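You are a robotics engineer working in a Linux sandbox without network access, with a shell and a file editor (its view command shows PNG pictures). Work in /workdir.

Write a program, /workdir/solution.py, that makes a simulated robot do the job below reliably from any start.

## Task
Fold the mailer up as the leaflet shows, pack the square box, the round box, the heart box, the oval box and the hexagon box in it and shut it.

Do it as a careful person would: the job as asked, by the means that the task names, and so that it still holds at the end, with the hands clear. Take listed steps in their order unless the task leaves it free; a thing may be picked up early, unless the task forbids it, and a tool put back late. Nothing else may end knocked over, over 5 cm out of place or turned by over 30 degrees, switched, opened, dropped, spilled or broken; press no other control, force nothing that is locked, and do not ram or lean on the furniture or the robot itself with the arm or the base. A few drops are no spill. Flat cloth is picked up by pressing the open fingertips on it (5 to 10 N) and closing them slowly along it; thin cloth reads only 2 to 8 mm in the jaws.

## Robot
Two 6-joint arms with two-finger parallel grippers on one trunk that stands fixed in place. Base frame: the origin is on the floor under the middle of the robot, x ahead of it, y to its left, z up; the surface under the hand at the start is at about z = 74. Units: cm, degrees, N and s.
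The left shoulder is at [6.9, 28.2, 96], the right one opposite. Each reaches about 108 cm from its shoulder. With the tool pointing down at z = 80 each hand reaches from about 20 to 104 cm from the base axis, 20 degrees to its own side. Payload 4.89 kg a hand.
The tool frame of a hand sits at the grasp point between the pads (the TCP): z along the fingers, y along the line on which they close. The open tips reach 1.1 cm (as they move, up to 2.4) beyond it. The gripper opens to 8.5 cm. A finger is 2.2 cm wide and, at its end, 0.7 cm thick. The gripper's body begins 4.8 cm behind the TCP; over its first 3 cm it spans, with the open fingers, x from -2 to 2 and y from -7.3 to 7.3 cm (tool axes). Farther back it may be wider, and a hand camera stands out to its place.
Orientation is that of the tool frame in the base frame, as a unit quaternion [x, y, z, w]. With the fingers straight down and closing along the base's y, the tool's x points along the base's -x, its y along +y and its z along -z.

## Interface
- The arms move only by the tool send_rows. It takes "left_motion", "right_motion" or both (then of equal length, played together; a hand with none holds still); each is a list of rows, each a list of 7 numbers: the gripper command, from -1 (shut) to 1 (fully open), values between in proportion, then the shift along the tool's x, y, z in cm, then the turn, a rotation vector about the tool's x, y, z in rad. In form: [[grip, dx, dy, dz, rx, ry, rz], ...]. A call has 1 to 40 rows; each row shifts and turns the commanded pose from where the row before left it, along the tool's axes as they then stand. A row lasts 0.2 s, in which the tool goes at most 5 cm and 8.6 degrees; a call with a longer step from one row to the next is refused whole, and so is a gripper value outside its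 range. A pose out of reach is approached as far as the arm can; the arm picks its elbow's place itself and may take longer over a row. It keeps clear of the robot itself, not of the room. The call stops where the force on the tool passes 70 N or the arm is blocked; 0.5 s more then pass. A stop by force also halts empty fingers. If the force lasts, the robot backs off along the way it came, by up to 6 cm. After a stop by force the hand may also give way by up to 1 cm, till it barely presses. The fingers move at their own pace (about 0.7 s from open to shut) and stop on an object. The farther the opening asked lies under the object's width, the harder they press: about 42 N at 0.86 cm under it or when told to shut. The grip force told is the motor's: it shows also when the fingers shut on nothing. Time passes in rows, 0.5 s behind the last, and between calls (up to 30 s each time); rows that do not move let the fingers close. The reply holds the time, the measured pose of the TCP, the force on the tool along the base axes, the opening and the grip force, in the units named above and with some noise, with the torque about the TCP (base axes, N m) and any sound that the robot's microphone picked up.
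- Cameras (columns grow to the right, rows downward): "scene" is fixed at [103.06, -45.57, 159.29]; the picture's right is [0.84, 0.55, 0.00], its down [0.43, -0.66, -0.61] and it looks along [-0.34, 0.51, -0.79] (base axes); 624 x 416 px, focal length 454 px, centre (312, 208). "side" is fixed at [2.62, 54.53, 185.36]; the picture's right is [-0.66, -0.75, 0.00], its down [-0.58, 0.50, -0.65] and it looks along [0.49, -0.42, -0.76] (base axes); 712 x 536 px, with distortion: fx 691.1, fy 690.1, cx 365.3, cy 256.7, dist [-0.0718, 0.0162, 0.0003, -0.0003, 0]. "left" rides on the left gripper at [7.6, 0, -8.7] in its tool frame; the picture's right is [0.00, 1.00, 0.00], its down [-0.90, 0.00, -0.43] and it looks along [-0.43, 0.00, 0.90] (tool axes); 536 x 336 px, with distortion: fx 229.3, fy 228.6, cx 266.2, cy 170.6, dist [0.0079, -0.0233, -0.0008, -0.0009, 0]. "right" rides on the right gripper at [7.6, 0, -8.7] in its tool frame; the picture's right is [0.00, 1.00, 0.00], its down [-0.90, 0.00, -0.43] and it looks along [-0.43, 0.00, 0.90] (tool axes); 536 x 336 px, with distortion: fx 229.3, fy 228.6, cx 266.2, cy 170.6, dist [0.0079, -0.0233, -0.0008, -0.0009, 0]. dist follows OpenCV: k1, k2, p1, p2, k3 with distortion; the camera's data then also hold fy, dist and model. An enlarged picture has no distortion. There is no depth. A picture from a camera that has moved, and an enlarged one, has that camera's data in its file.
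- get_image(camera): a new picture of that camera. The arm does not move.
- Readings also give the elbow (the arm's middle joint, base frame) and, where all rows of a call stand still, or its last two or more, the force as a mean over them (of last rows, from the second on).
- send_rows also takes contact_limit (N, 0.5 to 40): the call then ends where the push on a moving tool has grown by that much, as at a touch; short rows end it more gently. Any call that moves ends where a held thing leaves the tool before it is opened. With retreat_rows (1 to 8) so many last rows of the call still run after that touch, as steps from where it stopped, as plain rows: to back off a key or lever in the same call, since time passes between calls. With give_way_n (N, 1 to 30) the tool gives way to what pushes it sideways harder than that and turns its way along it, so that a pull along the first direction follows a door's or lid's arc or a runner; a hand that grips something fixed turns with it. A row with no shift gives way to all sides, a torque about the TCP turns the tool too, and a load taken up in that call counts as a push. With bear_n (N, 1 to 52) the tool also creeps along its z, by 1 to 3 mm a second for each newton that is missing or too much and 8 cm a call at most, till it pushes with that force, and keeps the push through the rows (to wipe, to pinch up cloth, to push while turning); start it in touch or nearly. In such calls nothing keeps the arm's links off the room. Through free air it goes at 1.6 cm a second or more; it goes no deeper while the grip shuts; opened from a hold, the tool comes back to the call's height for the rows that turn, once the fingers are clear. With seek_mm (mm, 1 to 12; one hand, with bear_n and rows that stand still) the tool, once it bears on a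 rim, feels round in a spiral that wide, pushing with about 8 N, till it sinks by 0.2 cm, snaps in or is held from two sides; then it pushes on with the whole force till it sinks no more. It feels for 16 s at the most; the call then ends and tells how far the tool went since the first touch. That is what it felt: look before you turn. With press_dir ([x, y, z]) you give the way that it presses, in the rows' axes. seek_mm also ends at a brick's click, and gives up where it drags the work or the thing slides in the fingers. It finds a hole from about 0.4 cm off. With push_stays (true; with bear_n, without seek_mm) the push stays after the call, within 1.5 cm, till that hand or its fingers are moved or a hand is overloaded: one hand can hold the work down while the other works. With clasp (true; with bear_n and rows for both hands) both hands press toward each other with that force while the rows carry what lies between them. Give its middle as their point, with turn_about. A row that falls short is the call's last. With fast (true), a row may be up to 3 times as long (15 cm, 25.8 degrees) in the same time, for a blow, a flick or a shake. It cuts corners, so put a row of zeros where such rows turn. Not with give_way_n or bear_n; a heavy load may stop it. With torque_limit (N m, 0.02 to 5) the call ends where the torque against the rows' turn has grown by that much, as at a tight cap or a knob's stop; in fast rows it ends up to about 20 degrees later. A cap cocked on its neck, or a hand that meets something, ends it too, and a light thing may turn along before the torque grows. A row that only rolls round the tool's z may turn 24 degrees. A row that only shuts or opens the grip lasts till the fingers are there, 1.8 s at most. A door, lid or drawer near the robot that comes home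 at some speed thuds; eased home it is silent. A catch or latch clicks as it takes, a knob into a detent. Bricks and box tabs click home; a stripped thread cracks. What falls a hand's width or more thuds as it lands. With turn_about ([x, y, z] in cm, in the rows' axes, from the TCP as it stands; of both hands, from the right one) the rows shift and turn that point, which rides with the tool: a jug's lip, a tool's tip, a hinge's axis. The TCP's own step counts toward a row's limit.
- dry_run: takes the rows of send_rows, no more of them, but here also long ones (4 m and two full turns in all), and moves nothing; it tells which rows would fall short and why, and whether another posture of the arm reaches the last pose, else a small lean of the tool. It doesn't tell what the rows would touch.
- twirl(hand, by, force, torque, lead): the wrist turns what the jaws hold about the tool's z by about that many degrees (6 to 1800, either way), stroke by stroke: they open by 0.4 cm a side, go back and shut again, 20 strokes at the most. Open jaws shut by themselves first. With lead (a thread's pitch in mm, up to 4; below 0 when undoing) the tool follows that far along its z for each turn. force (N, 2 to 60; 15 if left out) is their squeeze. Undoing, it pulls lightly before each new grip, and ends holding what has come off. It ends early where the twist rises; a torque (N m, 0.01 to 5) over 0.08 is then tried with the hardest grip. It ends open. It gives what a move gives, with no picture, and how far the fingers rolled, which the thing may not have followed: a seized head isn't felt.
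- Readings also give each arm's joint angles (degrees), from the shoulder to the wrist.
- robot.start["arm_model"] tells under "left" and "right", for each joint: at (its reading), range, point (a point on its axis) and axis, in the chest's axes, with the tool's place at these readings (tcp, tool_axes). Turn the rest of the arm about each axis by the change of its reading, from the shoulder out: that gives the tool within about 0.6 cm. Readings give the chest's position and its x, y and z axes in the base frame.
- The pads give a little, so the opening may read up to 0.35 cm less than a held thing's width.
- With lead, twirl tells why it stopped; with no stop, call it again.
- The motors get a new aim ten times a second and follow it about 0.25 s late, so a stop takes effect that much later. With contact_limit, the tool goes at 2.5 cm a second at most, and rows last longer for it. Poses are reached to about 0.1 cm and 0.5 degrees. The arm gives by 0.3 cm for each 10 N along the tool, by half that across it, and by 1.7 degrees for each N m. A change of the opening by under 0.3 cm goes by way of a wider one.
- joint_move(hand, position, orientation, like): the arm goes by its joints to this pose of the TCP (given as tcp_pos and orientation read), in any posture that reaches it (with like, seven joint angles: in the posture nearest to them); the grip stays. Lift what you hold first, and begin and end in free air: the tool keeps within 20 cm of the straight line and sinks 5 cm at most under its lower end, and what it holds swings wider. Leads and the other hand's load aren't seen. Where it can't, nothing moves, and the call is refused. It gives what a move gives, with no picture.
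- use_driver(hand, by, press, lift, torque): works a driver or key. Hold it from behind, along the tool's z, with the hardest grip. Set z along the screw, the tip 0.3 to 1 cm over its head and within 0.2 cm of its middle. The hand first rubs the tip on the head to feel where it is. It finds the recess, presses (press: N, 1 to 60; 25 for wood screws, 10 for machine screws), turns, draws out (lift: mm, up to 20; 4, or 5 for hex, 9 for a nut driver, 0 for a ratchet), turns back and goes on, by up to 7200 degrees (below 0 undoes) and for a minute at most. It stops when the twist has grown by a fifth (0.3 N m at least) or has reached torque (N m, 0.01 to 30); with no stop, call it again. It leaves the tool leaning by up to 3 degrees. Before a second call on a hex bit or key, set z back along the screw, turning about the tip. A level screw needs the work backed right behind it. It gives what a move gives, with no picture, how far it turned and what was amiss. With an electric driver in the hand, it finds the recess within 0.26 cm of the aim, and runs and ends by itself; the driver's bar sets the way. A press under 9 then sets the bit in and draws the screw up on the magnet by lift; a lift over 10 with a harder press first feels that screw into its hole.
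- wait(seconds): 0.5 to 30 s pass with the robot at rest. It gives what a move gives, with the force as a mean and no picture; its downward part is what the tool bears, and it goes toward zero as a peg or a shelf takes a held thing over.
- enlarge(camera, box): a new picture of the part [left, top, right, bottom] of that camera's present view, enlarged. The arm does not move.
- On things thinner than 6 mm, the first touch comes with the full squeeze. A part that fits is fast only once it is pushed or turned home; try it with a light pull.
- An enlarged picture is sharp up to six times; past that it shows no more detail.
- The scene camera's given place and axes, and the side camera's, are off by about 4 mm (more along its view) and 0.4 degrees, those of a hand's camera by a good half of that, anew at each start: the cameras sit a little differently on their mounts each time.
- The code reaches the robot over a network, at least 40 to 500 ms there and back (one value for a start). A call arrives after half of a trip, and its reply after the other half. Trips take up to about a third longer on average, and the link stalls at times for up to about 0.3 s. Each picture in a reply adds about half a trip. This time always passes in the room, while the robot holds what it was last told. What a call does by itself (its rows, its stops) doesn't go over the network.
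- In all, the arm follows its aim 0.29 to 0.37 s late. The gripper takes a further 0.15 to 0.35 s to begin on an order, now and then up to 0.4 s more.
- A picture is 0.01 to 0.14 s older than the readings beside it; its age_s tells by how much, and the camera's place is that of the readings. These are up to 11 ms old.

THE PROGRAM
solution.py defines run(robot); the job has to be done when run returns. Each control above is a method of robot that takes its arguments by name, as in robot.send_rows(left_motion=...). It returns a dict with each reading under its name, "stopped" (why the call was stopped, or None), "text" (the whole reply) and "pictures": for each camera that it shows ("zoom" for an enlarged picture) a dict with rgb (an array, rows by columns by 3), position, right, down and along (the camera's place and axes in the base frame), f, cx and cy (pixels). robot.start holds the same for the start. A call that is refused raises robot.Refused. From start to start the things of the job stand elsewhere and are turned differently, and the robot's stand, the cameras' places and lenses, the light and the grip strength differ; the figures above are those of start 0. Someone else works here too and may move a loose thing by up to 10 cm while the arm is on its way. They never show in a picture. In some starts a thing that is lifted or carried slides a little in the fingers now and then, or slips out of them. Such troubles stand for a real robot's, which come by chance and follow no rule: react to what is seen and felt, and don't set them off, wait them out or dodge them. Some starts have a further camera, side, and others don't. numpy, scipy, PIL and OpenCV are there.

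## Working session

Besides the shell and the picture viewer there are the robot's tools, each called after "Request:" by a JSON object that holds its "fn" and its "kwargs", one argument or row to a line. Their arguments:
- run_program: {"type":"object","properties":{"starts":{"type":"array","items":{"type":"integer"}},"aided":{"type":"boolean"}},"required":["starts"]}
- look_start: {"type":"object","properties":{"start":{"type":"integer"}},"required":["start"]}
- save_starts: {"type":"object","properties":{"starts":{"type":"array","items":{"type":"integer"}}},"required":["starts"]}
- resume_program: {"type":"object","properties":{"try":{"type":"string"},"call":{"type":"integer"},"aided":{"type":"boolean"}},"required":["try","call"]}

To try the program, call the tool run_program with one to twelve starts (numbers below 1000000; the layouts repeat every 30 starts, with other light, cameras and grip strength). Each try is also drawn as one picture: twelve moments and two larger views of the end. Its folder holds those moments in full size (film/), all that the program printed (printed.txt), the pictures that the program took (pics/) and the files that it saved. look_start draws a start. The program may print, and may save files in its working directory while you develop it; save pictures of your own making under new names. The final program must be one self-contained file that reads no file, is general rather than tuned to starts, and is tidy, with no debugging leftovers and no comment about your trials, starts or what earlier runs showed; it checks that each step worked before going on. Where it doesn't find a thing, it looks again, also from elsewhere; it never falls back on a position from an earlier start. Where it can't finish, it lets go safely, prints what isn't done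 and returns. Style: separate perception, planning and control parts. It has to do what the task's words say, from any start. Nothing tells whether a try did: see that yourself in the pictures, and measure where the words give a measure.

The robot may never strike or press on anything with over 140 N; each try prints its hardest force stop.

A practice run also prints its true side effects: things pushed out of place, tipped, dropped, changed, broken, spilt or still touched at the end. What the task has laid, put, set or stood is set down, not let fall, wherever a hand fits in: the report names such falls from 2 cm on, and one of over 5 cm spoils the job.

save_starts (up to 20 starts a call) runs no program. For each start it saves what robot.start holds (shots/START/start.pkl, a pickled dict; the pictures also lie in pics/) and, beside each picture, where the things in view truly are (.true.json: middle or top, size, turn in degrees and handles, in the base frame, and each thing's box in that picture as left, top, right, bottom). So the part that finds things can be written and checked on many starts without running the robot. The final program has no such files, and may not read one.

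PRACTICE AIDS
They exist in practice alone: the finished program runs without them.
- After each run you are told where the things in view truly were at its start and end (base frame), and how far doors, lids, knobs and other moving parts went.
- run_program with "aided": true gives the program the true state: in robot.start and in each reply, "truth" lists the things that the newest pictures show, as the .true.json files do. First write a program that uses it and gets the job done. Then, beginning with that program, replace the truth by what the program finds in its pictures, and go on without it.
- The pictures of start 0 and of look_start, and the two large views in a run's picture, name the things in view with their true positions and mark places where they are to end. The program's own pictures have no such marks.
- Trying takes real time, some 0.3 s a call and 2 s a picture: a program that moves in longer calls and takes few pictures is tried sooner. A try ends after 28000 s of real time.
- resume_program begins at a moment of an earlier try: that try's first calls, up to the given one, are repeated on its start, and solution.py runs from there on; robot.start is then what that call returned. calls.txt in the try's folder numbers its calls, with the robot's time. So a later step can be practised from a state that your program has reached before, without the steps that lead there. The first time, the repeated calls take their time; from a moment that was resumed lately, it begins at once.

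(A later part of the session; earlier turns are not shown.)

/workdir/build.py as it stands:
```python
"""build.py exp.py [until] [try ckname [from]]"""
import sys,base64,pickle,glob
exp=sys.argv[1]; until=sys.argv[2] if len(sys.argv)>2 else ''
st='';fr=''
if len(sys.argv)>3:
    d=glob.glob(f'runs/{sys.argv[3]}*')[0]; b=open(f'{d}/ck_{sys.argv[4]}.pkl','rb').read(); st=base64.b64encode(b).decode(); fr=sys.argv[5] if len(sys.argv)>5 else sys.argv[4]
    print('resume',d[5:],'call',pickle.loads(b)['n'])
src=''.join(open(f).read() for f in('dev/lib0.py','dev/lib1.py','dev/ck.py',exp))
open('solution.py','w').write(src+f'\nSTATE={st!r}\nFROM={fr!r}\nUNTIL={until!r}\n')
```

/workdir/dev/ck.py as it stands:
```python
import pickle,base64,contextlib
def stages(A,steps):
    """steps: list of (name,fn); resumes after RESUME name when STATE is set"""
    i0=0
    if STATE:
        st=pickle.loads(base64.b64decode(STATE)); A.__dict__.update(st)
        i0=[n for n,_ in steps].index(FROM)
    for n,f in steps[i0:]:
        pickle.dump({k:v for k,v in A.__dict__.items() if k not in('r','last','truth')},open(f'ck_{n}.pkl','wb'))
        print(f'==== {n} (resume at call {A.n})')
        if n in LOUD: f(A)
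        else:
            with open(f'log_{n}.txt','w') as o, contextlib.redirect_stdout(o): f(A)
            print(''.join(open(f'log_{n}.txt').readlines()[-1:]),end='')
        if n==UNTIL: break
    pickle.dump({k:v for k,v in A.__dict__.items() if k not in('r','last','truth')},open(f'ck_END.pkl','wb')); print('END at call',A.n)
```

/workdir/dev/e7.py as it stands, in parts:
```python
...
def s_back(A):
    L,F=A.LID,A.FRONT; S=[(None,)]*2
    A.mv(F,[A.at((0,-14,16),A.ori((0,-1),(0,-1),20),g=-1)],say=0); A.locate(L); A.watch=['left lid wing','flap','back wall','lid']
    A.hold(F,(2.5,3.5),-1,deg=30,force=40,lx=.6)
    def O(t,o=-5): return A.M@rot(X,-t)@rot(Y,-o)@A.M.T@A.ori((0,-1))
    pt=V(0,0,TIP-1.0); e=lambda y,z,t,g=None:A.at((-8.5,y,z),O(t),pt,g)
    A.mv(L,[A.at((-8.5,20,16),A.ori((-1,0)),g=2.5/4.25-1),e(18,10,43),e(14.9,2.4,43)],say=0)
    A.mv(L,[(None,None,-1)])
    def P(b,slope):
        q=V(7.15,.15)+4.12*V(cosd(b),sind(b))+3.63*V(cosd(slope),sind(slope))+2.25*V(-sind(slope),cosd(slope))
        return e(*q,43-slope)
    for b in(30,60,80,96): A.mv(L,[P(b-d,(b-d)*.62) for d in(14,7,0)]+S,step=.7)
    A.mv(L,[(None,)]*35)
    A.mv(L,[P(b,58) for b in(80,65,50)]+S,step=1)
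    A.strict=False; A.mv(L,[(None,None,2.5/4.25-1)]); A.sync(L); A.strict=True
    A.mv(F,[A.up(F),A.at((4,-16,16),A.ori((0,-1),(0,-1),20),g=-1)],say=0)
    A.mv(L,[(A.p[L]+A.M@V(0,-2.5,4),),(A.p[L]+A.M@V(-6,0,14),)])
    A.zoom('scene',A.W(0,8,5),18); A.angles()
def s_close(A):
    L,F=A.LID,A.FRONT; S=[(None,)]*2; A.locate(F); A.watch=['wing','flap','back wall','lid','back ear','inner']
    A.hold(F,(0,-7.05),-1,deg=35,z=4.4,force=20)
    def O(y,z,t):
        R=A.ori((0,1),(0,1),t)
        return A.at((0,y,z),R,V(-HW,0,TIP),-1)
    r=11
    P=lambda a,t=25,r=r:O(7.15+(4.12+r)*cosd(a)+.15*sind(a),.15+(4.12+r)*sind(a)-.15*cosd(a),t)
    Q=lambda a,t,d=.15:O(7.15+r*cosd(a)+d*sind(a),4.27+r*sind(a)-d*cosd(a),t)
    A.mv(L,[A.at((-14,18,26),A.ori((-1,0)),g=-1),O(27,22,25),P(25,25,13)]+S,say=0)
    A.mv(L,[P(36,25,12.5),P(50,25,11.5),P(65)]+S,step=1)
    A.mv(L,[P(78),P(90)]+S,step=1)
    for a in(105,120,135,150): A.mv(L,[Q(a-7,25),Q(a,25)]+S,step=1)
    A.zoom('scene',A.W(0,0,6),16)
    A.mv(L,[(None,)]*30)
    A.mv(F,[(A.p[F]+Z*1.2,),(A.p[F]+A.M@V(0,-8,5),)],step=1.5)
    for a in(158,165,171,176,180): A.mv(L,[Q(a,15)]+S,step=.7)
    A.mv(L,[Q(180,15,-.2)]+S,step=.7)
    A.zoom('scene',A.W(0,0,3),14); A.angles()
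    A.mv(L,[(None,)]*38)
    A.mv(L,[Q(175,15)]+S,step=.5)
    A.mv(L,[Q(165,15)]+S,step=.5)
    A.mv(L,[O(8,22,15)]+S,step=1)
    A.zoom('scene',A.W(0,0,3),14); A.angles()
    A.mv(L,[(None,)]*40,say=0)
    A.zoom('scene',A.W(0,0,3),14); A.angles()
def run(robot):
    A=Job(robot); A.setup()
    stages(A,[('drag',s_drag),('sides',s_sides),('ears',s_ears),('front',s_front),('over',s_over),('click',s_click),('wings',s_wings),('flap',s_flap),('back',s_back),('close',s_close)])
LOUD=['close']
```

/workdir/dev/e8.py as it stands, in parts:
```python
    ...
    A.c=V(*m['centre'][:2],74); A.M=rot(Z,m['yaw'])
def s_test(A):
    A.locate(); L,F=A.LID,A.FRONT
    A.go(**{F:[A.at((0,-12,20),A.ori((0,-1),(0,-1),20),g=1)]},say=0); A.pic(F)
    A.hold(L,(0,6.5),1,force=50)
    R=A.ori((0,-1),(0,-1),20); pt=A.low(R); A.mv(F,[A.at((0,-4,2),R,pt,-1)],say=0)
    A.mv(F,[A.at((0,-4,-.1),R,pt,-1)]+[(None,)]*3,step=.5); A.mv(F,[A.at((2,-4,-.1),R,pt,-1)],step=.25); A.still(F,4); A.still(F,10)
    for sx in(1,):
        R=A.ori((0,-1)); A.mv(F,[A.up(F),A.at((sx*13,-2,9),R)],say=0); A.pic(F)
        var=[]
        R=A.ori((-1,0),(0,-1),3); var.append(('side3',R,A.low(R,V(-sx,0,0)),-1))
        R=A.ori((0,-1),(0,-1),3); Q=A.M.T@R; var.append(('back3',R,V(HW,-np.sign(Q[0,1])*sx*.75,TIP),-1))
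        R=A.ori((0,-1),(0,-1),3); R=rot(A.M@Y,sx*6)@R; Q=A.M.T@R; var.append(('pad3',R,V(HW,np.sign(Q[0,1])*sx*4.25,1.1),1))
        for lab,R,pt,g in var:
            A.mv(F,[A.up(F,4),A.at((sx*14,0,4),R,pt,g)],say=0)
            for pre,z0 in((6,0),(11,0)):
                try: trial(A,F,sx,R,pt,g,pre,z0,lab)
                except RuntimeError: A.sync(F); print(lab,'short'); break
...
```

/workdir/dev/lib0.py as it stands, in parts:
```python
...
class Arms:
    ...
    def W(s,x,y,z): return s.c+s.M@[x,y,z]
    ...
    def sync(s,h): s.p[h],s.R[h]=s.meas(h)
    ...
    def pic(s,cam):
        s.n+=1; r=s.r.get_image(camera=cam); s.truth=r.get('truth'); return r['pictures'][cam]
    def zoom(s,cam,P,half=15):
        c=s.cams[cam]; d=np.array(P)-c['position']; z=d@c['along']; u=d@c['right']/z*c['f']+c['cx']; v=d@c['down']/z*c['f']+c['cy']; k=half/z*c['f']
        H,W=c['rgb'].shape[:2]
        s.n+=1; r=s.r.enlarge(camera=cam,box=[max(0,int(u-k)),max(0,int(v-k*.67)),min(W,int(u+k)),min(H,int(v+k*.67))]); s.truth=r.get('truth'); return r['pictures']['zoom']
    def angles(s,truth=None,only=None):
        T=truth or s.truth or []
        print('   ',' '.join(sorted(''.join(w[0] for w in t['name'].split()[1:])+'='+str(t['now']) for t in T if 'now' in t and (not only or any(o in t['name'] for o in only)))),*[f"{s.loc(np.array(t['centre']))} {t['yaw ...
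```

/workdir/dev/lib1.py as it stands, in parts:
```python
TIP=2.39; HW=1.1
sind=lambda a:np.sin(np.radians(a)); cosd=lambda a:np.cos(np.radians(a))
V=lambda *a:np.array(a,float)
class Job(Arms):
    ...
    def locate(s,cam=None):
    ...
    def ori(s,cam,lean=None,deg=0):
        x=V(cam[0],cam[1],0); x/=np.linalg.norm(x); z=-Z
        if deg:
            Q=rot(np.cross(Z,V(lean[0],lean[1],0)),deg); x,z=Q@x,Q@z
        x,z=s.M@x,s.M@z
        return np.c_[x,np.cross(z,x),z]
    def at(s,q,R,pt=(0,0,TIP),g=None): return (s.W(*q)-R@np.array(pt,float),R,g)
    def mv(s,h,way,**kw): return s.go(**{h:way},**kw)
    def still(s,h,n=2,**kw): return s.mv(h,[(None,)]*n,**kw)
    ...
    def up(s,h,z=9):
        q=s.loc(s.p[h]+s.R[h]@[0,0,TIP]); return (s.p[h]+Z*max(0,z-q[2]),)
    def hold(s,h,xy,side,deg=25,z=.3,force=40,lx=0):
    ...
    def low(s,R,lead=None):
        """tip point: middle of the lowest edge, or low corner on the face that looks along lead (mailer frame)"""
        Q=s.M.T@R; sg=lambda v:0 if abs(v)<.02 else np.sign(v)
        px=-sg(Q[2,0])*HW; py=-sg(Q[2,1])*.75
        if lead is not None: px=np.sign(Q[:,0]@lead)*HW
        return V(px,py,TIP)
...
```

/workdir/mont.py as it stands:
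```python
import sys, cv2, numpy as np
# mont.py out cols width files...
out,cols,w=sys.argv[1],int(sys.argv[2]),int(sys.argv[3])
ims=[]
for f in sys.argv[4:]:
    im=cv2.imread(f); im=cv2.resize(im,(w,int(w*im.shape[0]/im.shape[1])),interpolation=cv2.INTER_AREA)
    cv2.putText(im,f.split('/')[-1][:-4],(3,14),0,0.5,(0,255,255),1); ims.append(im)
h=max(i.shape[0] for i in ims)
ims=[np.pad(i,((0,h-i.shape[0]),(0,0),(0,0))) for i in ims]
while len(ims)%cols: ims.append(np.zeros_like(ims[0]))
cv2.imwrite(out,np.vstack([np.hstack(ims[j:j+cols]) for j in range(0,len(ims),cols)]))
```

Request:
{"fn": "resume_program", "kwargs": {
  "try": "037_start5",
  "call": 181,
  "aided": true
}}

```text
start 5: the program ran to its end; ended at 520 s after 29 calls; force stops 0; side effects: none; picture: runs/038_start5/film.png
truly, at the start (base frame, cm): mailer middle [73.7, -2.5, 74.1], turned 0.0 degrees; square box middle [66.2, -36.5, 75.5], turned -59.0 degrees; mailer inside top [73.7, -2.3, 74.3], turned 0.0 degrees; round box middle [92.2, 17.1, 75.5], turned 73.0 degrees; heart box middle [89.2, -29.6, 75.3], turned 21.0 degrees; oval box middle [83.8, 35.6, 75.4], turned -90.0 degrees; hexagon box middle [74.8, -29.4, 75.5], turned 115.0 degrees; mailer left lid wing middle [63.5, 15.7, 74.1], turned to 0.0 degrees (shut 90.0, open 0.0); mailer lid flap middle [73.7, 23.7, 74.1], turned to 0.0 degrees (shut 90.0, open 0.0); mailer lid middle [73.7, 15.5, 74.1], turned to 0.0 degrees (shut 90.0, open 0.0); mailer left back ear middle [62.5, 6.7, 74.1], turned to 0.0 degrees (shut 90.0, open 0.0); mailer inner wall middle [73.7, -16.4, 74.1], turned to 0.0 degrees (shut 90.0, open 0.0); mailer wall top middle [73.7, -14.1, 74.1], turned to -0.0 degrees (shut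 90.0, open 0.0); mailer back wall middle [73.7, 6.8, 74.1], turned to -0.0 degrees (shut 90.0, open 0.0); mailer front wall middle [73.7, -11.7, 74.1], turned to -0.0 degrees (shut 90.0, open 0.0); mailer left front ear middle [62.5, -11.8, 74.1], turned to -0.0 degrees (shut 90.0, open 0.0)
truly, at the end (base frame, cm): mailer middle [68.3, -10.1, 74.1], turned -1.0 degrees; square box middle [66.2, -36.5, 75.5], turned -59.0 degrees; mailer inside top [68.3, -9.9, 74.3], turned -1.0 degrees; round box middle [92.2, 17.1, 75.5], turned 73.0 degrees; heart box middle [89.2, -29.6, 75.3], turned 21.0 degrees; oval box middle [83.8, 35.6, 75.4], turned -90.0 degrees; hexagon box middle [74.8, -29.4, 75.5], turned 115.0 degrees; mailer wall top middle [68.2, -16.9, 78.2], turned to 92.4 degrees (shut 90.0, open 0.0); mailer lid flap middle [68.4, -6.2, 89.1], turned to 102.8 degrees (shut 90.0, open 0.0); mailer front wall middle [68.2, -17.3, 76.2], turned to 89.3 degrees (shut 90.0, open 0.0); mailer inner wall middle [68.2, -16.5, 76.2], turned to 86.6 degrees (shut 90.0, open 0.0); mailer lid middle [68.5, -2.6, 83.7], turned to 56.5 degrees (shut 90.0, open 0.0); mailer right lid wing middle [76.9, -4.3, 83.5], turned to 97.3 degrees (shut 90.0, open 0.0); mailer left lid wing middle [59.9, -4.0, 83.5], turned to 94.5 degrees (shut 90.0, open 0.0); mailer right side middle [77.5, -10.3, 76.2], turned to 89.5 degrees (shut 90.0, open 0.0); mailer left side middle [59.1, -9.9, 76.2], turned to 89.5 degrees (shut 90.0, open 0.0)
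truly, parts that move: mailer left lid wing turns from 90 (shut) to 0 (open) degrees: 0 at the start, 0 to 99.3 on the way, 94.5 at the end; mailer lid flap turns from 90 (shut) to 0 (open) degrees: 0 at the start, 0 to 105 on the way, 102.8 at the end; mailer lid turns from 90 (shut) to 0 (open) degrees: 0 at the start, -30.2 to 92.8 on the way, 56.5 at the end; mailer left back ear turns from 90 (shut) to 0 (open) degrees: 0 at the start, 0 to 90 on the way, 85.3 at the end; mailer inner wall turns from 90 (shut) to 0 (open) degrees: 0 at the start, 0 to 86.6 on the way, 86.6 at the end; mailer wall top turns from 90 (shut) to 0 (open) degrees: -0 at the start, -0 to 92.9 on the way, 92.4 at the end; mailer back wall turns from 90 (shut) to 0 (open) degrees: -0 at the start, -0.1 to 90.6 on the way, 85.2 at the end; mailer front wall turns from 90 (shut) to 0 (open) degrees: -0 at the start, -0 to 89.3 on the way, 89.3 at the end
.9 llw=94.5 rlw=97.4 [0.  0.  0.3] -1.0 1
[195] t=480.8 l p=[-0.15 -0.26 11.29] err=[-0.15  0.03 -0.31] re=2.0 F=[0.39 0.61 0.6 ] o=0.01 
    bw=90.6 iw=86.6 l=60.4 lf=102.9 llw=94.5 rlw=97.4 [0.  0.  0.3] -1.0 1
[196] t=483.0 r p=[ -0.18 -15.51  11.11] err=[-0.04  0.03 -0.28] re=0.4 F=[-0.4   0.29 -0.5 ] o=0.0 
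    bw=90.6 iw=86.6 l=60.0 lf=102.9 llw=94.5 rlw=97.4 [ 0.  -0.3  0.1] -1.0 0
[197] t=484.8 l p=[-0.1  -1.26 10.34] err=[-0.1   0.05 -0.21] re=1.9 F=[ 0.51 -0.49  0.6 ] o=0.01 
    bw=90.6 iw=86.6 l=66.9 lf=102.9 llw=94.5 rlw=97.4 [ 0.01 -0.6   0.1 ] -1.0 0
[198] t=487.4 l p=[-0.14 -1.7   8.94] err=[-0.14  0.05 -0.35] re=1.9 F=[0.3 0.2 0.7] o=0.01 
    bw=90.6 iw=86.6 l=75.1 lf=102.9 llw=94.5 rlw=97.4 [-0.09 -0.7   0.1 ] -1.0 0
[199] t=489.0 l p=[-0.35 -1.93  7.84] err=[-0.35  0.08 -0.32] re=1.9 F=[-0.2  0.2  2.1] o=0.01 
    bw=90.6 iw=86.6 l=83.1 lf=102.8 llw=94.5 rlw=97.4 [-0.09 -0.8   0.1 ] -1.0 0
[200] t=490.6 l p=[-0.25 -2.1   6.9 ] err=[-0.25  0.03 -0.31] re=1.9 F=[-0.5   0.19  0.6 ] o=0.01 
    bw=90.6 iw=86.6 l=90.0 lf=102.8 llw=94.5 rlw=97.4 [-0.09 -0.8   0.1 ] -1.0 0
[201] t=492.2 l p=[-0.25 -2.12  6.48] err=[-0.25  0.05  0.04] re=1.9 F=[-0.43  2.39  7.2 ] o=0.01 
    bw=90.6 iw=86.6 l=92.6 lf=102.9 llw=94.5 rlw=97.4 [-0.09 -0.8   0.1 ] -1.0 0
[202] t=493.6 l p=[-0.26 -2.11  6.47] err=[-0.26  0.06  0.38] re=1.7 F=[ 0.   0.  13.2] o=0.01 
    bw=90.6 iw=86.6 l=92.7 lf=103.1 llw=94.5 rlw=97.4 [-0.09 -0.8   0.1 ] -1.0 0
    bw=90.6 fw=89.3 iw=86.6 l=92.7 lf=103.1 llw=94.5 ls=89.4 rlw=97.4 wt=92.4 [-0.09 -0.8   0.1 ] -1.0 0
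[204] t=502.2 l p=[-0.26 -2.11  6.45] err=[-0.26  0.06  0.36] re=1.7 F=[ 0.01 -0.6  13.8 ] o=0.01 
    bw=90.6 iw=86.6 l=92.8 lf=105.0 llw=94.5 rlw=97.3 [-0.09 -0.8   0.1 ] -1.0 0
[205] t=504.1 l p=[-0.29 -2.06  7.1 ] err=[-0.29  0.05 -0.3 ] re=1.8 F=[ 0.6  -0.09  0.2 ] o=0.01 
    bw=89.8 iw=86.6 l=89.4 lf=102.8 llw=94.5 rlw=97.3 [-0.09 -0.7   0.1 ] -1.0 0
[206] t=506.1 l p=[-0.27 -1.7   9.11] err=[-0.27  0.05 -0.18] re=1.9 F=[ 0.41 -0.49  1.3 ] o=0.01 
    bw=85.2 iw=86.6 l=79.8 lf=102.8 llw=94.5 rlw=97.3 [-0.09 -0.8   0.1 ] -1.0 0
[207] t=511.1 l p=[ 0.36  9.64 23.82] err=[ 0.36 -0.05 -0.2 ] re=1.8 F=[ 0.2 -0.2 -0.7] o=0.01 
    iw=86.6 l=56.5 lf=102.8 llw=94.5 rlw=97.3 [-0.09 -1.    0.1 ] -1.0 0
    fw=89.3 iw=86.6 l=56.5 lf=102.8 llw=94.5 ls=89.5 rlw=97.3 rs=89.5 wt=92.4 [-0.09 -1.    0.1 ] -1.0 0
    fw=89.3 iw=86.6 l=56.5 lf=102.8 llw=94.5 ls=89.5 rlw=97.3 rs=89.5 wt=92.4 [-0.09 -1.    0.1 ] -1.0 0
END at call 210
```

```bash
cd /workdir; cut -c1-200 runs/038_start5/printed.txt | head -24; python3 mont.py pics/m.png 2 640 runs/038_start5/pics/*zoom.png
```

```text
==== close (resume at call 181)
located [68.4 -9.1 74. ] -0.7638984609299513
hold 2 [ 1.8   0.12 17.7 ] [-0.01 -6.26  4.95]
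[188] t=462.9 l p=[ 0.28 15.72 15.31] err=[ 0.28  0.03 -0.18] re=2.0 F=[-0.2  0.2 -0.5] o=0.01 
    iw=86.5 l=0.3 lf=102.9 llw=94.5 rlw=97.4 [0.  0.  0.3] -1.0 1
[189] t=465.7 l p=[ 0.13  9.35 16.7 ] err=[ 0.13  0.05 -0.27] re=2.0 F=[ 0.2 -0.1 -0.7] o=0.01 
    iw=86.5 l=4.5 lf=102.9 llw=94.5 rlw=97.4 [0.  0.  0.3] -1.0 1
[190] t=467.7 l p=[ 0.08  6.42 16.37] err=[ 0.08 -0.03 -0.27] re=2.0 F=[0.09 0.6  0.1 ] o=0.01 
    iw=86.5 l=13.2 lf=102.9 llw=94.5 rlw=97.4 [0.  0.  0.3] -1.0 1
[191] t=469.7 l p=[-0.03  3.77 15.33] err=[-0.03 -0.02 -0.24] re=2.0 F=[-0.11  1.1   1.2 ] o=0.01 
    iw=86.5 l=28.6 lf=102.9 llw=94.5 rlw=97.4 [0.  0.  0.3] -1.0 2
[192] t=471.8 l p=[-0.13  1.45 13.65] err=[-0.13 -0.04 -0.21] re=2.0 F=[-0.42  1.59  1.  ] o=0.01 
    bw=90.6 iw=86.5 l=44.3 lf=102.9 llw=94.5 rlw=97.4 [0.  0.  0.4] -1.0 2
[193] t=473.8 l p=[-0.14 -0.27 11.3 ] err=[-0.14  0.02 -0.3 ] re=2.0 F=[0.09 0.4  1.1 ] o=0.01 
    bw=90.6 iw=86.5 l=60.4 lf=102.9 llw=94.5 rlw=97.4 [0.  0.  0.3] -1.0 1
[195] t=480.8 l p=[-0.15 -0.26 11.29] err=[-0.15  0.03 -0.31] re=2.0 F=[0.39 0.61 0.6 ] o=0.01 
    bw=90.6 iw=86.6 l=60.4 lf=102.9 llw=94.5 rlw=97.4 [0.  0.  0.3] -1.0 1
[196] t=483.0 r p=[ -0.18 -15.51  11.11] err=[-0.04  0.03 -0.28] re=0.4 F=[-0.4   0.29 -0.5 ] o=0.0 
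    bw=90.6 iw=86.6 l=60.0 lf=102.9 llw=94.5 rlw=97.4 [ 0.  -0.3  0.1] -1.0 0
[197] t=484.8 l p=[-0.1  -1.26 10.34] err=[-0.1   0.05 -0.21] re=1.9 F=[ 0.51 -0.49  0.6 ] o=0.01 
    bw=90.6 iw=86.6 l=66.9 lf=102.9 llw=94.5 rlw=97.4 [ 0.01 -0.6   0.1 ] -1.0 0
[198] t=487.4 l p=[-0.14 -1.7   8.94] err=[-0.14  0.05 -0.35] re=1.9 F=[0.3 0.2 0.7] o=0.01 
    bw=90.6 iw=86.6 l=75.1 lf=102.9 llw=94.5 rlw=97.4 [-0.09 -0.7   0.1 ] -1.0 0
[199] t=489.0 l p=[-0.35 -1.93  7.84] err=[-0.35  0.08 -0.32] re=1.9 F=[-0.2  0.2  2.1] o=0.01 
```

View /workdir/pics/m.png

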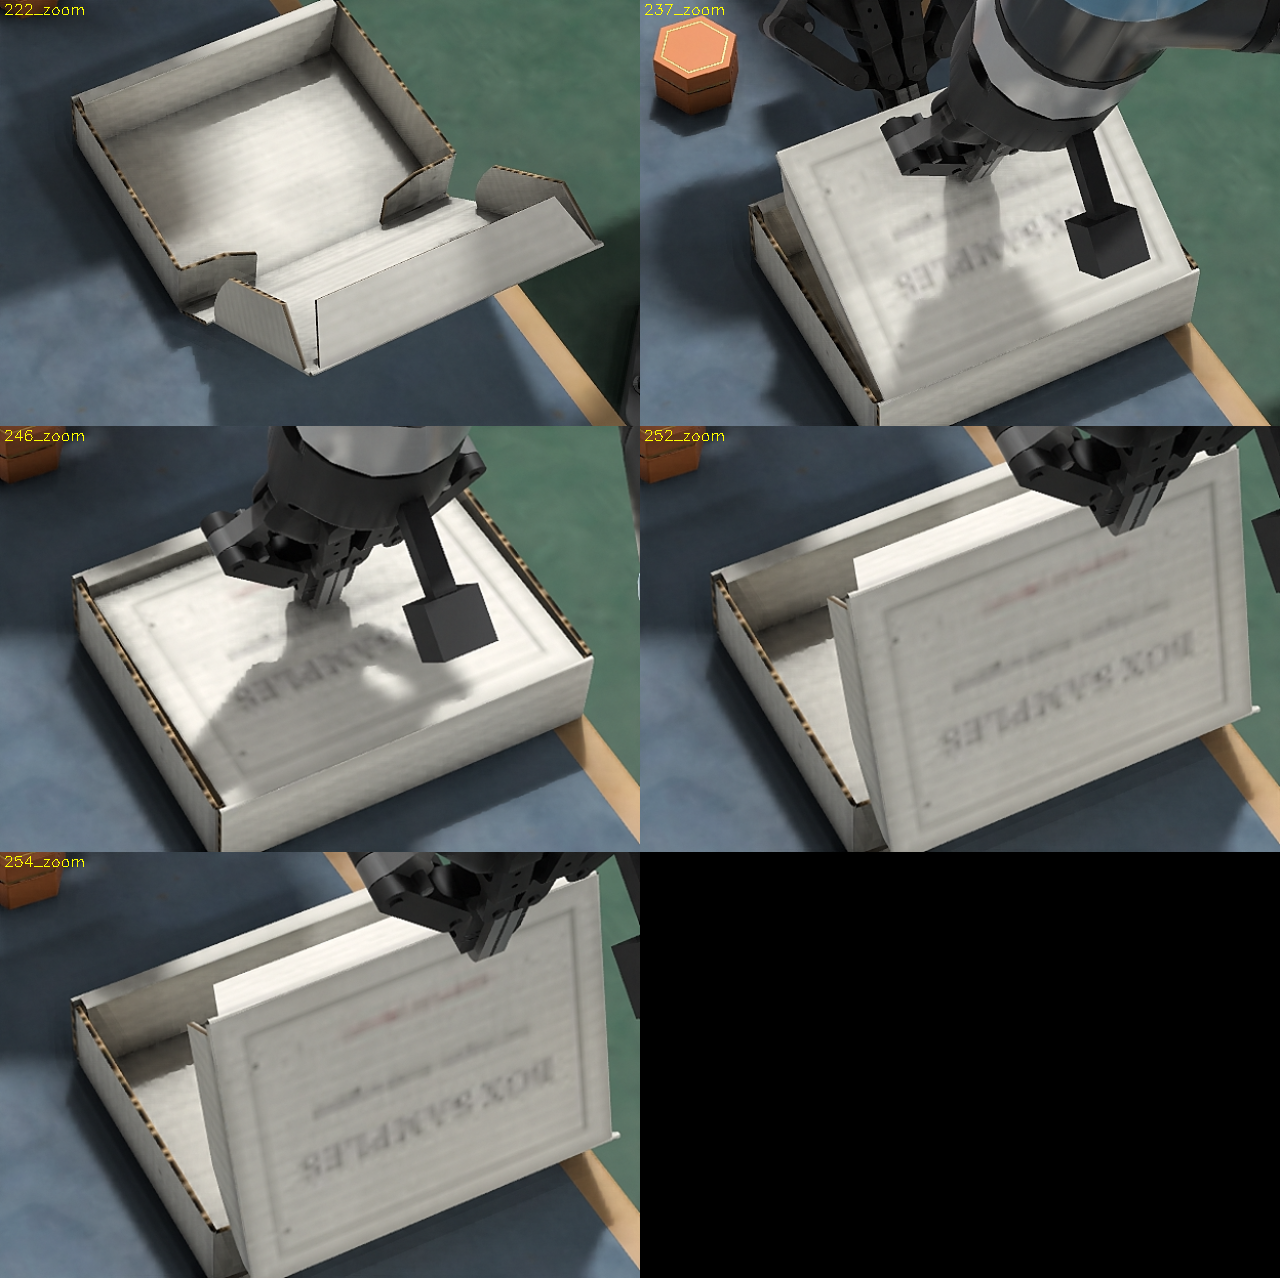

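```bash
cd /workdir; sed -n 198,206p runs/038_start5/calls.txt | cut -c1-150; python3 - <<'E'
s=open('dev/e7.py').read()
b=s.index('def run(')
new='''def s_test(A):
    L,F=A.LID,A.FRONT; S=[(None,)]*2; A.watch=None; A.sync(L); A.sync(F); A.g={L:-1,F:-1}
    def O(y,z,t):
        R=A.ori((0,1),(0,1),t)
        return A.at((0,y,z),R,V(-HW,0,TIP),-1)
    r=11
    Q=lambda a,t,d=.15:O(7.15+r*cosd(a)+d*sind(a),4.27+r*sind(a)-d*cosd(a),t)
    def out(tag):
        A.mv(L,[Q(a,15) for a in(175,165,150,135,120,110)]+S,step=1.5,say=0); print(tag,end=''); A.pic('scene'); A.angles(only=['lid','back wall'])
    def down(): A.mv(L,[Q(a,15) for a in(120,135,150,165,175)]+[Q(180,15,-.1)]+S,step=1,say=0)
    A.mv(L,[Q(180,15,-.1)],say=0)
    for n in(1,3,8):
        for i in range(n): A.r.wait(seconds=30); A.n+=1
        out(f'{30*n}s'); down()
'''
s=s[:b]+new+s[b:]
s=s.replace("('close',s_close)]","('close',s_close),('test',s_test)]").replace("LOUD=['close']","LOUD=['close','test']")
open('dev/e7.py','w').write(s)
E
python3 build.py dev/e7.py - 038 END test
```

```text
198 487.4 s send_rows
199 489.0 s send_rows
200 490.6 s send_rows
201 492.2 s send_rows
202 493.6 s send_rows
203 493.7 s enlarge
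204 502.2 s send_rows
205 504.1 s send_rows
206 506.1 s send_rows
resume 038_start5 call 210
```

Request:
{"fn": "resume_program", "kwargs": {
  "try": "038_start5",
  "call": 202,
  "aided": true
}}

```text
start 5: the program crashed; ended at 529 s after 3 calls; force stops 0; side effects: mailer lid is still touched; picture: runs/039_start5/film.png
truly, at the start (base frame, cm): mailer middle [73.7, -2.5, 74.1], turned 0.0 degrees; square box middle [66.2, -36.5, 75.5], turned -59.0 degrees; mailer inside top [73.7, -2.3, 74.3], turned 0.0 degrees; round box middle [92.2, 17.1, 75.5], turned 73.0 degrees; heart box middle [89.2, -29.6, 75.3], turned 21.0 degrees; oval box middle [83.8, 35.6, 75.4], turned -90.0 degrees; hexagon box middle [74.8, -29.4, 75.5], turned 115.0 degrees; mailer left lid wing middle [63.5, 15.7, 74.1], turned to 0.0 degrees (shut 90.0, open 0.0); mailer lid flap middle [73.7, 23.7, 74.1], turned to 0.0 degrees (shut 90.0, open 0.0); mailer lid middle [73.7, 15.5, 74.1], turned to 0.0 degrees (shut 90.0, open 0.0); mailer left back ear middle [62.5, 6.7, 74.1], turned to 0.0 degrees (shut 90.0, open 0.0); mailer inner wall middle [73.7, -16.4, 74.1], turned to 0.0 degrees (shut 90.0, open 0.0); mailer wall top middle [73.7, -14.1, 74.1], turned to -0.0 degrees (shut 90.0, open 0.0); mailer back wall middle [73.7, 6.8, 74.1], turned to -0.0 degrees (shut 90.0, open 0.0); mailer front wall middle [73.7, -11.7, 74.1], turned to -0.0 degrees (shut 90.0, open 0.0); mailer left front ear middle [62.5, -11.8, 74.1], turned to -0.0 degrees (shut 90.0, open 0.0)
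truly, at the end (base frame, cm): mailer middle [68.6, -10.0, 74.1], turned -1.0 degrees; square box middle [66.2, -36.5, 75.5], turned -59.0 degrees; mailer inside top [68.6, -9.8, 74.3], turned -1.0 degrees; round box middle [92.2, 17.1, 75.5], turned 73.0 degrees; heart box middle [89.2, -29.6, 75.3], turned 21.0 degrees; oval box middle [83.8, 35.6, 75.4], turned -90.0 degrees; hexagon box middle [74.8, -29.4, 75.5], turned 115.0 degrees; mailer lid flap middle [68.6, -7.9, 88.4], turned to 102.9 degrees (shut 90.0, open 0.0); mailer lid middle [68.7, -3.6, 83.5], turned to 60.3 degrees (shut 90.0, open 0.0); mailer wall top middle [68.4, -16.8, 78.2], turned to 92.3 degrees (shut 90.0, open 0.0); mailer left lid wing middle [60.1, -4.9, 83.1], turned to 94.5 degrees (shut 90.0, open 0.0); mailer right lid wing middle [77.2, -5.3, 83.1], turned to 97.3 degrees (shut 90.0, open 0.0); mailer front wall middle [68.4, -17.2, 76.2], turned to 89.3 degrees (shut 90.0, open 0.0); mailer inner wall middle [68.4, -16.5, 76.2], turned to 86.7 degrees (shut 90.0, open 0.0); mailer back wall middle [68.8, -1.7, 75.9], turned to 56.8 degrees (shut 90.0, open 0.0); mailer left back ear middle [61.9, -2.9, 76.2], turned to 86.8 degrees (shut 90.0, open 0.0)
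truly, parts that move: mailer left lid wing turns from 90 (shut) to 0 (open) degrees: 0 at the start, 0 to 94.5 on the way, 94.5 at the end; mailer lid flap turns from 90 (shut) to 0 (open) degrees: 0 at the start, 0 to 105.6 on the way, 102.9 at the end; mailer lid turns from 90 (shut) to 0 (open) degrees: 0 at the start, -2.5 to 92.8 on the way, 60.3 at the end; mailer left back ear turns from 90 (shut) to 0 (open) degrees: 0 at the start, 0 to 86.8 on the way, 86.8 at the end; mailer inner wall turns from 90 (shut) to 0 (open) degrees: 0 at the start, 0 to 86.7 on the way, 86.7 at the end; mailer wall top turns from 90 (shut) to 0 (open) degrees: -0 at the start, -0 to 92.6 on the way, 92.3 at the end; mailer back wall turns from 90 (shut) to 0 (open) degrees: -0 at the start, -0 to 90.7 on the way, 56.8 at the end; mailer front wall turns from 90 (shut) to 0 (open) degrees: -0 at the start, -0 to 89.3 on the way, 89.3 at the end
==== test (resume at call 210)
SHORT left [-0.02  5.05 16.01] [ 0.    5.21 16.68]
Traceback (most recent call last):
  File "solution.py", line 336, in run
    stages(A,[('drag',s_drag),('sides',s_sides),('ears',s_ears),('front',s_front),('over',s_over),('click',s_click),('wings',s_wings),('flap',s_flap),('back',s_back),('close',s_close),('test',s_test)])
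    ~~~~~~^^^^^^^^^^^^^^^^^^^^^^^^^^^^^^^^^^^^^^^^^^^^^^^^^^^^^^^^^^^^^^^^^^^^^^^^^^^^^^^^^^^^^^^^^^^^^^^^^^^^^^^^^^^^^^^^^^^^^^^^^^^^^^^^^^^^^^^^^^^^^^^^^^^^^^^^^^^^^^^^^^^^^^^^^^^^^^^^^^^^^^^^^^^^^^^
  File "solution.py", line 182, in stages
    if n in LOUD: f(A)
                  ~^^^
  File "solution.py", line 333, in s_test
    out(f'{30*n}s'); down()
    ~~~^^^^^^^^^^^^
  File "solution.py", line 328, in out
    A.mv(L,[Q(a,15) for a in(175,165,150,135,120,110)]+S,step=1.5,say=0); print(tag,end=''); A.pic('scene'); A.angles(only=['lid','back wall'])
    ~~~~^^^^^^^^^^^^^^^^^^^^^^^^^^^^^^^^^^^^^^^^^^^^^^^^^^^^^^^^^^^^^^^^
  File "solution.py", line 97, in mv
    def mv(s,h,way,**kw): return s.go(**{h:way},**kw)
                                 ~~~~^^^^^^^^^^^^^^^^
  File "solution.py", line 52, in go
    if s.strict: raise RuntimeError('short')
                 ^^^^^^^^^^^^^^^^^^^^^^^^^^^
RuntimeError: short
```

```bash
cd /workdir; sed -i 's|A.watch=None; A.sync(L); A.sync(F); A.g={L:-1,F:-1}|A.watch=None; A.strict=False; A.sync(L); A.p[L]=A.p[L]-Z*.45; A.sync(F); A.g={L:-1,F:-1}|; s|for n in(1,3,8):|for n in(0,0,0,0,6):|' dev/e7.py; python3 build.py dev/e7.py - 038 END test
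```

```text
resume 038_start5 call 210
```

Request:
{"fn": "resume_program", "kwargs": {
  "try": "038_start5",
  "call": 202,
  "aided": true
}}

```text
start 5: the program ran to its end; ended at 718 s after 22 calls; force stops 0; side effects: none; picture: runs/040_start5/film.png
truly, at the start (base frame, cm): mailer middle [73.7, -2.5, 74.1], turned 0.0 degrees; square box middle [66.2, -36.5, 75.5], turned -59.0 degrees; mailer inside top [73.7, -2.3, 74.3], turned 0.0 degrees; round box middle [92.2, 17.1, 75.5], turned 73.0 degrees; heart box middle [89.2, -29.6, 75.3], turned 21.0 degrees; oval box middle [83.8, 35.6, 75.4], turned -90.0 degrees; hexagon box middle [74.8, -29.4, 75.5], turned 115.0 degrees; mailer left lid wing middle [63.5, 15.7, 74.1], turned to 0.0 degrees (shut 90.0, open 0.0); mailer lid flap middle [73.7, 23.7, 74.1], turned to 0.0 degrees (shut 90.0, open 0.0); mailer lid middle [73.7, 15.5, 74.1], turned to 0.0 degrees (shut 90.0, open 0.0); mailer left back ear middle [62.5, 6.7, 74.1], turned to 0.0 degrees (shut 90.0, open 0.0); mailer inner wall middle [73.7, -16.4, 74.1], turned to 0.0 degrees (shut 90.0, open 0.0); mailer wall top middle [73.7, -14.1, 74.1], turned to -0.0 degrees (shut 90.0, open 0.0); mailer back wall middle [73.7, 6.8, 74.1], turned to -0.0 degrees (shut 90.0, open 0.0); mailer front wall middle [73.7, -11.7, 74.1], turned to -0.0 degrees (shut 90.0, open 0.0); mailer left front ear middle [62.5, -11.8, 74.1], turned to -0.0 degrees (shut 90.0, open 0.0)
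truly, at the end (base frame, cm): mailer middle [68.6, -22.6, 74.1], turned 1.0 degrees; square box middle [66.2, -36.5, 75.5], turned -59.0 degrees; mailer inside top [68.6, -22.4, 74.3], turned 1.0 degrees; round box middle [92.2, 17.1, 75.5], turned 73.0 degrees; heart box middle [89.2, -29.6, 75.3], turned 21.0 degrees; oval box middle [83.8, 35.6, 75.4], turned -90.0 degrees; hexagon box middle [75.0, -32.0, 75.5], turned 121.0 degrees; mailer back wall middle [68.4, -14.2, 75.8], turned to 52.5 degrees (shut 90.0, open 0.0); mailer lid middle [68.4, -14.9, 83.8], turned to 54.6 degrees (shut 90.0, open 0.0); mailer lid flap middle [68.5, -18.3, 89.3], turned to 102.8 degrees (shut 90.0, open 0.0); mailer wall top middle [68.7, -29.5, 78.2], turned to 92.4 degrees (shut 90.0, open 0.0); mailer left back ear middle [61.6, -15.8, 76.2], turned to 86.3 degrees (shut 90.0, open 0.0); mailer right back ear middle [75.3, -15.5, 76.2], turned to 86.3 degrees (shut 90.0, open 0.0); mailer inner wall middle [68.7, -29.1, 76.2], turned to 86.6 degrees (shut 90.0, open 0.0); mailer front wall middle [68.7, -29.8, 76.2], turned to 89.3 degrees (shut 90.0, open 0.0); mailer right lid wing middle [77.0, -16.3, 83.6], turned to 97.1 degrees (shut 90.0, open 0.0)
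truly, parts that move: mailer left lid wing turns from 90 (shut) to 0 (open) degrees: 0 at the start, 0 to 94.5 on the way, 94.4 at the end; mailer lid flap turns from 90 (shut) to 0 (open) degrees: 0 at the start, 0 to 102.9 on the way, 102.8 at the end; mailer lid turns from 90 (shut) to 0 (open) degrees: 0 at the start, 0 to 92.8 on the way, 54.6 at the end; mailer left back ear turns from 90 (shut) to 0 (open) degrees: 0 at the start, 0 to 86.3 on the way, 86.3 at the end; mailer inner wall turns from 90 (shut) to 0 (open) degrees: 0 at the start, 0 to 86.6 on the way, 86.6 at the end; mailer wall top turns from 90 (shut) to 0 (open) degrees: -0 at the start, -0 to 92.4 on the way, 92.4 at the end; mailer back wall turns from 90 (shut) to 0 (open) degrees: -0 at the start, -0 to 90.6 on the way, 52.5 at the end; mailer front wall turns from 90 (shut) to 0 (open) degrees: -0 at the start, -0 to 89.3 on the way, 89.3 at the end
==== test (resume at call 210)
0s    bw=57.2 l=58.7 lf=102.9 llw=94.5 rlw=97.3 [ 0.11 -0.9   0.1 ] -1.0 0
0s    l=54.7 lf=102.8 llw=94.4 rlw=97.1 [  0.38 -13.4    0.1 ] 1.0 0
0s    l=54.6 lf=102.8 llw=94.4 rlw=97.1 [  0.38 -13.5    0.1 ] 1.0 0
0s    l=54.6 lf=102.8 llw=94.4 rlw=97.1 [  0.38 -13.5    0.1 ] 1.0 0
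180s    l=54.6 lf=102.8 llw=94.4 rlw=97.1 [  0.38 -13.5    0.1 ] 1.0 0
END at call 232
```

```bash
cd /workdir; python3 - <<'E'
s=open('dev/e7.py').read()
a=s.index('def s_close'); b=s.index('def run(')
new='''def s_unflap(A):
    L,F=A.LID,A.FRONT; S=[(None,)]*2
    A.mv(F,[A.at((0,-14,16),A.ori((0,-1),(0,-1),20),g=-1)],say=0); A.locate(L); A.watch=['flap']
    A.hold(F,(0,14),-1,deg=20,force=30)
    R=A.ori((0,1),(0,1),0); q=lambda y,z:A.at((0,y,z),R,V(HW,0,TIP),-1)
    A.mv(L,[q(22.8,9),q(22.8,1.8)],say=0)
    A.mv(L,[q(24.58+2.2*cosd(a),.3+2.2*sind(a)) for a in(110,90,70,50,38)]+S*8,step=.5)
    A.mv(L,[q(24,2.2),q(23.5,9)]+S,step=1.5)
    A.mv(F,[A.up(F),A.at((0,-14,16),A.ori((0,-1),(0,-1),20),g=-1)],say=0)
    A.mv(L,[A.at((0,22,22),A.ori((0,1),(0,1),10),g=1)],say=0); A.pic(L); A.angles()
def s_close(A):
    L,F=A.LID,A.FRONT; S=[(None,)]*2; A.locate(F); A.watch=['wing','flap','back wall','lid','back ear','inner']
    A.still(L,3,say=0); A.sync(L)
    RF=A.ori((-1,0),(0,-1),35); f=lambda y,z:A.at((0,y,z),RF,A.low(RF),-1)
    A.mv(F,[f(-7.15,12),f(-7.15,5.2)],say=0); A.mv(F,[f(-7.15,4.0)]+S,step=.5)
    def O(y,z,t):
        R=A.ori((0,1),(0,1),t)
        return A.at((0,y,z),R,V(-HW,0,TIP),-1)
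    r=10.5
    P=lambda a,t=25,r=r:O(7.15+(4.12+r)*cosd(a)+.15*sind(a),.15+(4.12+r)*sind(a)-.15*cosd(a),t)
    Q=lambda a,t,d=.15:O(7.15+r*cosd(a)+d*sind(a),4.27+r*sind(a)-d*cosd(a),t)
    A.mv(L,[A.at((-14,18,26),A.ori((-1,0)),g=-1),O(27,22,25),P(25,25,13)]+S,say=0)
    A.mv(L,[P(36,25,12.5),P(50,25,11.5),P(65),P(78),P(90)]+[Q(a,25) for a in range(98,151,8)]+S,step=1)
    for a in(156,161,165,169): A.mv(L,[Q(a,25)]+S,step=.7)
    A.zoom('scene',A.W(0,-3,5),12)
    A.mv(F,[f(-7.6,4.8),f(-14,10)],step=1.5)
    for a in(173,177,180): A.mv(L,[Q(a,25)]+S,step=.7)
    A.mv(L,[Q(180,25,-.2)]+S,step=.7)
    A.zoom('scene',A.W(0,0,3),14); A.angles()
    A.mv(L,[(None,)]*20)
    A.mv(L,[Q(175,25)]+S,step=.5)
    A.mv(L,[Q(165,25)]+S,step=.5)
    A.mv(L,[O(12,22,25)]+S,step=1)
    A.zoom('scene',A.W(0,0,3),14); A.angles()
    A.mv(L,[(None,)]*40,say=0)
    A.zoom('scene',A.W(0,0,3),14); A.angles()
'''
s=s[:a]+new+s[b:]
s=s.replace(",('test',s_test)]","]").replace("('back',s_back)","('unflap',s_unflap),('back',s_back)").replace("LOUD=['close','test']","LOUD=['close','unflap']")
s=s.replace("A.strict=False; A.mv(L,[(None,None,2.5/4.25-1)]); A.sync(L); A.strict=True","A.strict=False; A.mv(L,[(None,None,2.5/4.25-1)]); A.still(L,3); A.sync(L)")
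open('dev/e7.py','w').write(s)
E
python3 build.py dev/e7.py - 032 back unflap
```

```text
resume 032_start5 call 162
```

Request:
{"fn": "resume_program", "kwargs": {
  "try": "032_start5",
  "call": 162,
  "aided": true
}}

```text
start 5: the program ran to its end; ended at 534 s after 57 calls; force stops 0; side effects: none; picture: runs/041_start5/film.png
truly, at the start (base frame, cm): mailer middle [73.7, -2.5, 74.1], turned 0.0 degrees; square box middle [66.2, -36.5, 75.5], turned -59.0 degrees; mailer inside top [73.7, -2.3, 74.3], turned 0.0 degrees; round box middle [92.2, 17.1, 75.5], turned 73.0 degrees; heart box middle [89.2, -29.6, 75.3], turned 21.0 degrees; oval box middle [83.8, 35.6, 75.4], turned -90.0 degrees; hexagon box middle [74.8, -29.4, 75.5], turned 115.0 degrees; mailer left lid wing middle [63.5, 15.7, 74.1], turned to 0.0 degrees (shut 90.0, open 0.0); mailer lid flap middle [73.7, 23.7, 74.1], turned to 0.0 degrees (shut 90.0, open 0.0); mailer lid middle [73.7, 15.5, 74.1], turned to 0.0 degrees (shut 90.0, open 0.0); mailer left back ear middle [62.5, 6.7, 74.1], turned to 0.0 degrees (shut 90.0, open 0.0); mailer inner wall middle [73.7, -16.4, 74.1], turned to 0.0 degrees (shut 90.0, open 0.0); mailer wall top middle [73.7, -14.1, 74.1], turned to -0.0 degrees (shut 90.0, open 0.0); mailer back wall middle [73.7, 6.8, 74.1], turned to -0.0 degrees (shut 90.0, open 0.0); mailer front wall middle [73.7, -11.7, 74.1], turned to -0.0 degrees (shut 90.0, open 0.0); mailer left front ear middle [62.5, -11.8, 74.1], turned to -0.0 degrees (shut 90.0, open 0.0)
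truly, at the end (base frame, cm): mailer middle [68.4, -8.2, 74.1], turned 0.0 degrees; square box middle [66.2, -36.5, 75.5], turned -59.0 degrees; mailer inside top [68.4, -8.0, 74.3], turned 0.0 degrees; round box middle [92.2, 17.1, 75.5], turned 73.0 degrees; heart box middle [89.2, -29.6, 75.3], turned 21.0 degrees; oval box middle [83.8, 35.6, 75.4], turned -90.0 degrees; hexagon box middle [74.8, -29.4, 75.5], turned 115.0 degrees; mailer lid flap middle [68.4, -3.2, 91.6], turned to -9.2 degrees (shut 90.0, open 0.0); mailer wall top middle [68.3, -15.0, 78.2], turned to 92.1 degrees (shut 90.0, open 0.0); mailer front wall middle [68.3, -15.4, 76.2], turned to 89.3 degrees (shut 90.0, open 0.0); mailer inner wall middle [68.3, -14.6, 76.2], turned to 86.9 degrees (shut 90.0, open 0.0); mailer lid middle [68.4, -0.7, 83.7], turned to 56.7 degrees (shut 90.0, open 0.0); mailer left lid wing middle [59.8, -2.2, 83.4], turned to 94.6 degrees (shut 90.0, open 0.0); mailer right lid wing middle [76.9, -2.3, 83.4], turned to 97.1 degrees (shut 90.0, open 0.0); mailer left side middle [59.2, -8.1, 76.2], turned to 89.4 degrees (shut 90.0, open 0.0); mailer right side middle [77.6, -8.2, 76.2], turned to 89.4 degrees (shut 90.0, open 0.0)
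truly, parts that move: mailer left lid wing turns from 90 (shut) to 0 (open) degrees: 0 at the start, 0 to 99.3 on the way, 94.6 at the end; mailer lid flap turns from 90 (shut) to 0 (open) degrees: 0 at the start, -63 to 103 on the way, -9.2 at the end; mailer lid turns from 90 (shut) to 0 (open) degrees: 0 at the start, -29.9 to 93.8 on the way, 56.7 at the end; mailer left back ear turns from 90 (shut) to 0 (open) degrees: 0 at the start, 0 to 90 on the way, 85.2 at the end; mailer inner wall turns from 90 (shut) to 0 (open) degrees: 0 at the start, 0 to 86.9 on the way, 86.9 at the end; mailer wall top turns from 90 (shut) to 0 (open) degrees: -0 at the start, -0 to 92.9 on the way, 92.1 at the end; mailer back wall turns from 90 (shut) to 0 (open) degrees: -0 at the start, -0.2 to 90.6 on the way, 85.7 at the end; mailer front wall turns from 90 (shut) to 0 (open) degrees: -0 at the start, -0 to 89.3 on the way, 89.3 at the end
0.07 -0.16 10.84] err=[0.07 0.21 0.46] re=0.4 F=[-0.44  6.6   4.1 ] o=0.01 
    bw=84.0 iw=86.9 l=72.0 lf=15.4 llw=94.6 rlw=97.4 [-0.01  0.9   0.1 ] -1.0 0
[203] t=498.7 l p=[-0.02 -0.65  9.79] err=[-0.02  0.07  0.26] re=0.2 F=[0.59 1.9  2.7 ] o=0.01 
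    bw=85.5 iw=86.9 l=78.0 lf=-22.8 llw=94.6 rlw=97.1 [-0.01  1.2   0.1 ] 0.0 0
[204] t=500.3 l p=[-0.02 -0.86  9.11] err=[-0.02  0.09  0.28] re=0.3 F=[1.29 1.11 1.5 ] o=0.01 
    bw=86.9 iw=86.9 l=80.7 lf=-28.2 llw=94.6 rlw=97.1 [-0.01  1.2   0.1 ] 0.0 0
[205] t=501.9 l p=[-0.01 -1.1   8.45] err=[-0.01  0.02  0.33] re=0.3 F=[-0.3  0.4  4. ] o=0.01 
    iw=86.9 l=82.9 lf=-26.3 llw=94.6 rlw=97.1 [-0.01  1.3   0.1 ] 0.0 0
[207] t=504.3 r p=[ -0.1  -14.65  12.3 ] err=[-0.1   0.11 -0.09] re=0.4 F=[ 0.4 -0.7  0.8] o=0.0 
    iw=86.9 l=83.5 lf=-1.4 llw=94.6 rlw=97.1 [-0.01  1.3   0.1 ] 0.0 0
[208] t=505.9 l p=[-0.05 -1.19  7.69] err=[-0.05  0.06  0.29] re=0.3 F=[ 0.5 -0.3 -0.5] o=0.01 
    iw=86.9 l=86.5 lf=-1.4 llw=94.6 rlw=97.1 [-0.01  1.3   0.1 ] 0.0 0
[209] t=507.6 l p=[-0.05 -1.22  7.18] err=[-0.05  0.1   0.51] re=0.5 F=[-1.5   0.69  5.4 ] o=0.01 
    iw=86.9 l=89.3 lf=-2.1 llw=94.6 rlw=97.1 [-0.01  1.3   0.1 ] 0.0 0
[210] t=509.0 l p=[-0.   -1.27  7.02] err=[-0.    0.07  0.9 ] re=0.5 F=[-3.02  3.28 13.2 ] o=0.01 
    iw=86.9 l=90.2 lf=-26.3 llw=94.6 rlw=97.1 [-0.01  1.2   0.1 ] 0.0 0
[211] t=510.4 l p=[ 0.01 -1.23  6.69] err=[0.01 0.11 0.92] re=0.5 F=[-2.83  5.08 13.  ] o=0.01 
    iw=86.9 l=92.7 lf=-59.1 llw=94.6 rlw=97.1 [-0.01  1.2   0.1 ] 0.0 0
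    fw=89.2 iw=86.9 l=92.8 lf=-59.2 llw=94.6 ls=89.3 rlw=97.1 rs=89.3 wt=92.1 [-0.01  1.2   0.1 ] 0.0 0
[213] t=515.4 l p=[ 0.02 -1.21  6.6 ] err=[0.02 0.13 0.83] re=0.5 F=[-1.93  4.19 10.9 ] o=0.01 
    iw=86.9 l=93.8 lf=-63.0 llw=94.6 rlw=97.1 [0.09 1.2  0.1 ] 0.0 0
[214] t=517.2 l p=[ 0.06 -1.23  7.2 ] err=[0.06 0.06 0.16] re=0.3 F=[0.1 0.3 0.1] o=0.01 
    iw=86.9 l=92.1 lf=-9.4 llw=94.6 rlw=97.1 [0.09 1.1  0.1 ] 0.0 0
[215] t=519.2 l p=[-0.04 -0.87  8.95] err=[-0.04  0.08  0.12] re=0.3 F=[ 0.21 -1.3   1.5 ] o=0.01 
    bw=85.7 iw=86.9 l=82.7 lf=-9.3 llw=94.6 rlw=97.1 [0.09 1.1  0.1 ] 0.0 0
[216] t=524.8 l p=[-0.07 14.07 23.89] err=[-0.07  0.06  0.19] re=0.3 F=[0.6 0.4 0.2] o=0.01 
    iw=86.9 l=56.7 lf=-9.2 llw=94.6 rlw=97.1 [0.09 1.   0.1 ] 0.0 0
    fw=89.3 iw=86.9 l=56.7 lf=-9.2 llw=94.6 ls=89.4 rlw=97.1 rs=89.4 wt=92.1 [0.09 1.   0.1 ] 0.0 0
    fw=89.3 iw=86.9 l=56.7 lf=-9.2 llw=94.6 ls=89.4 rlw=97.1 rs=89.4 wt=92.1 [0.09 1.   0.1 ] 0.0 0
END at call 219
```

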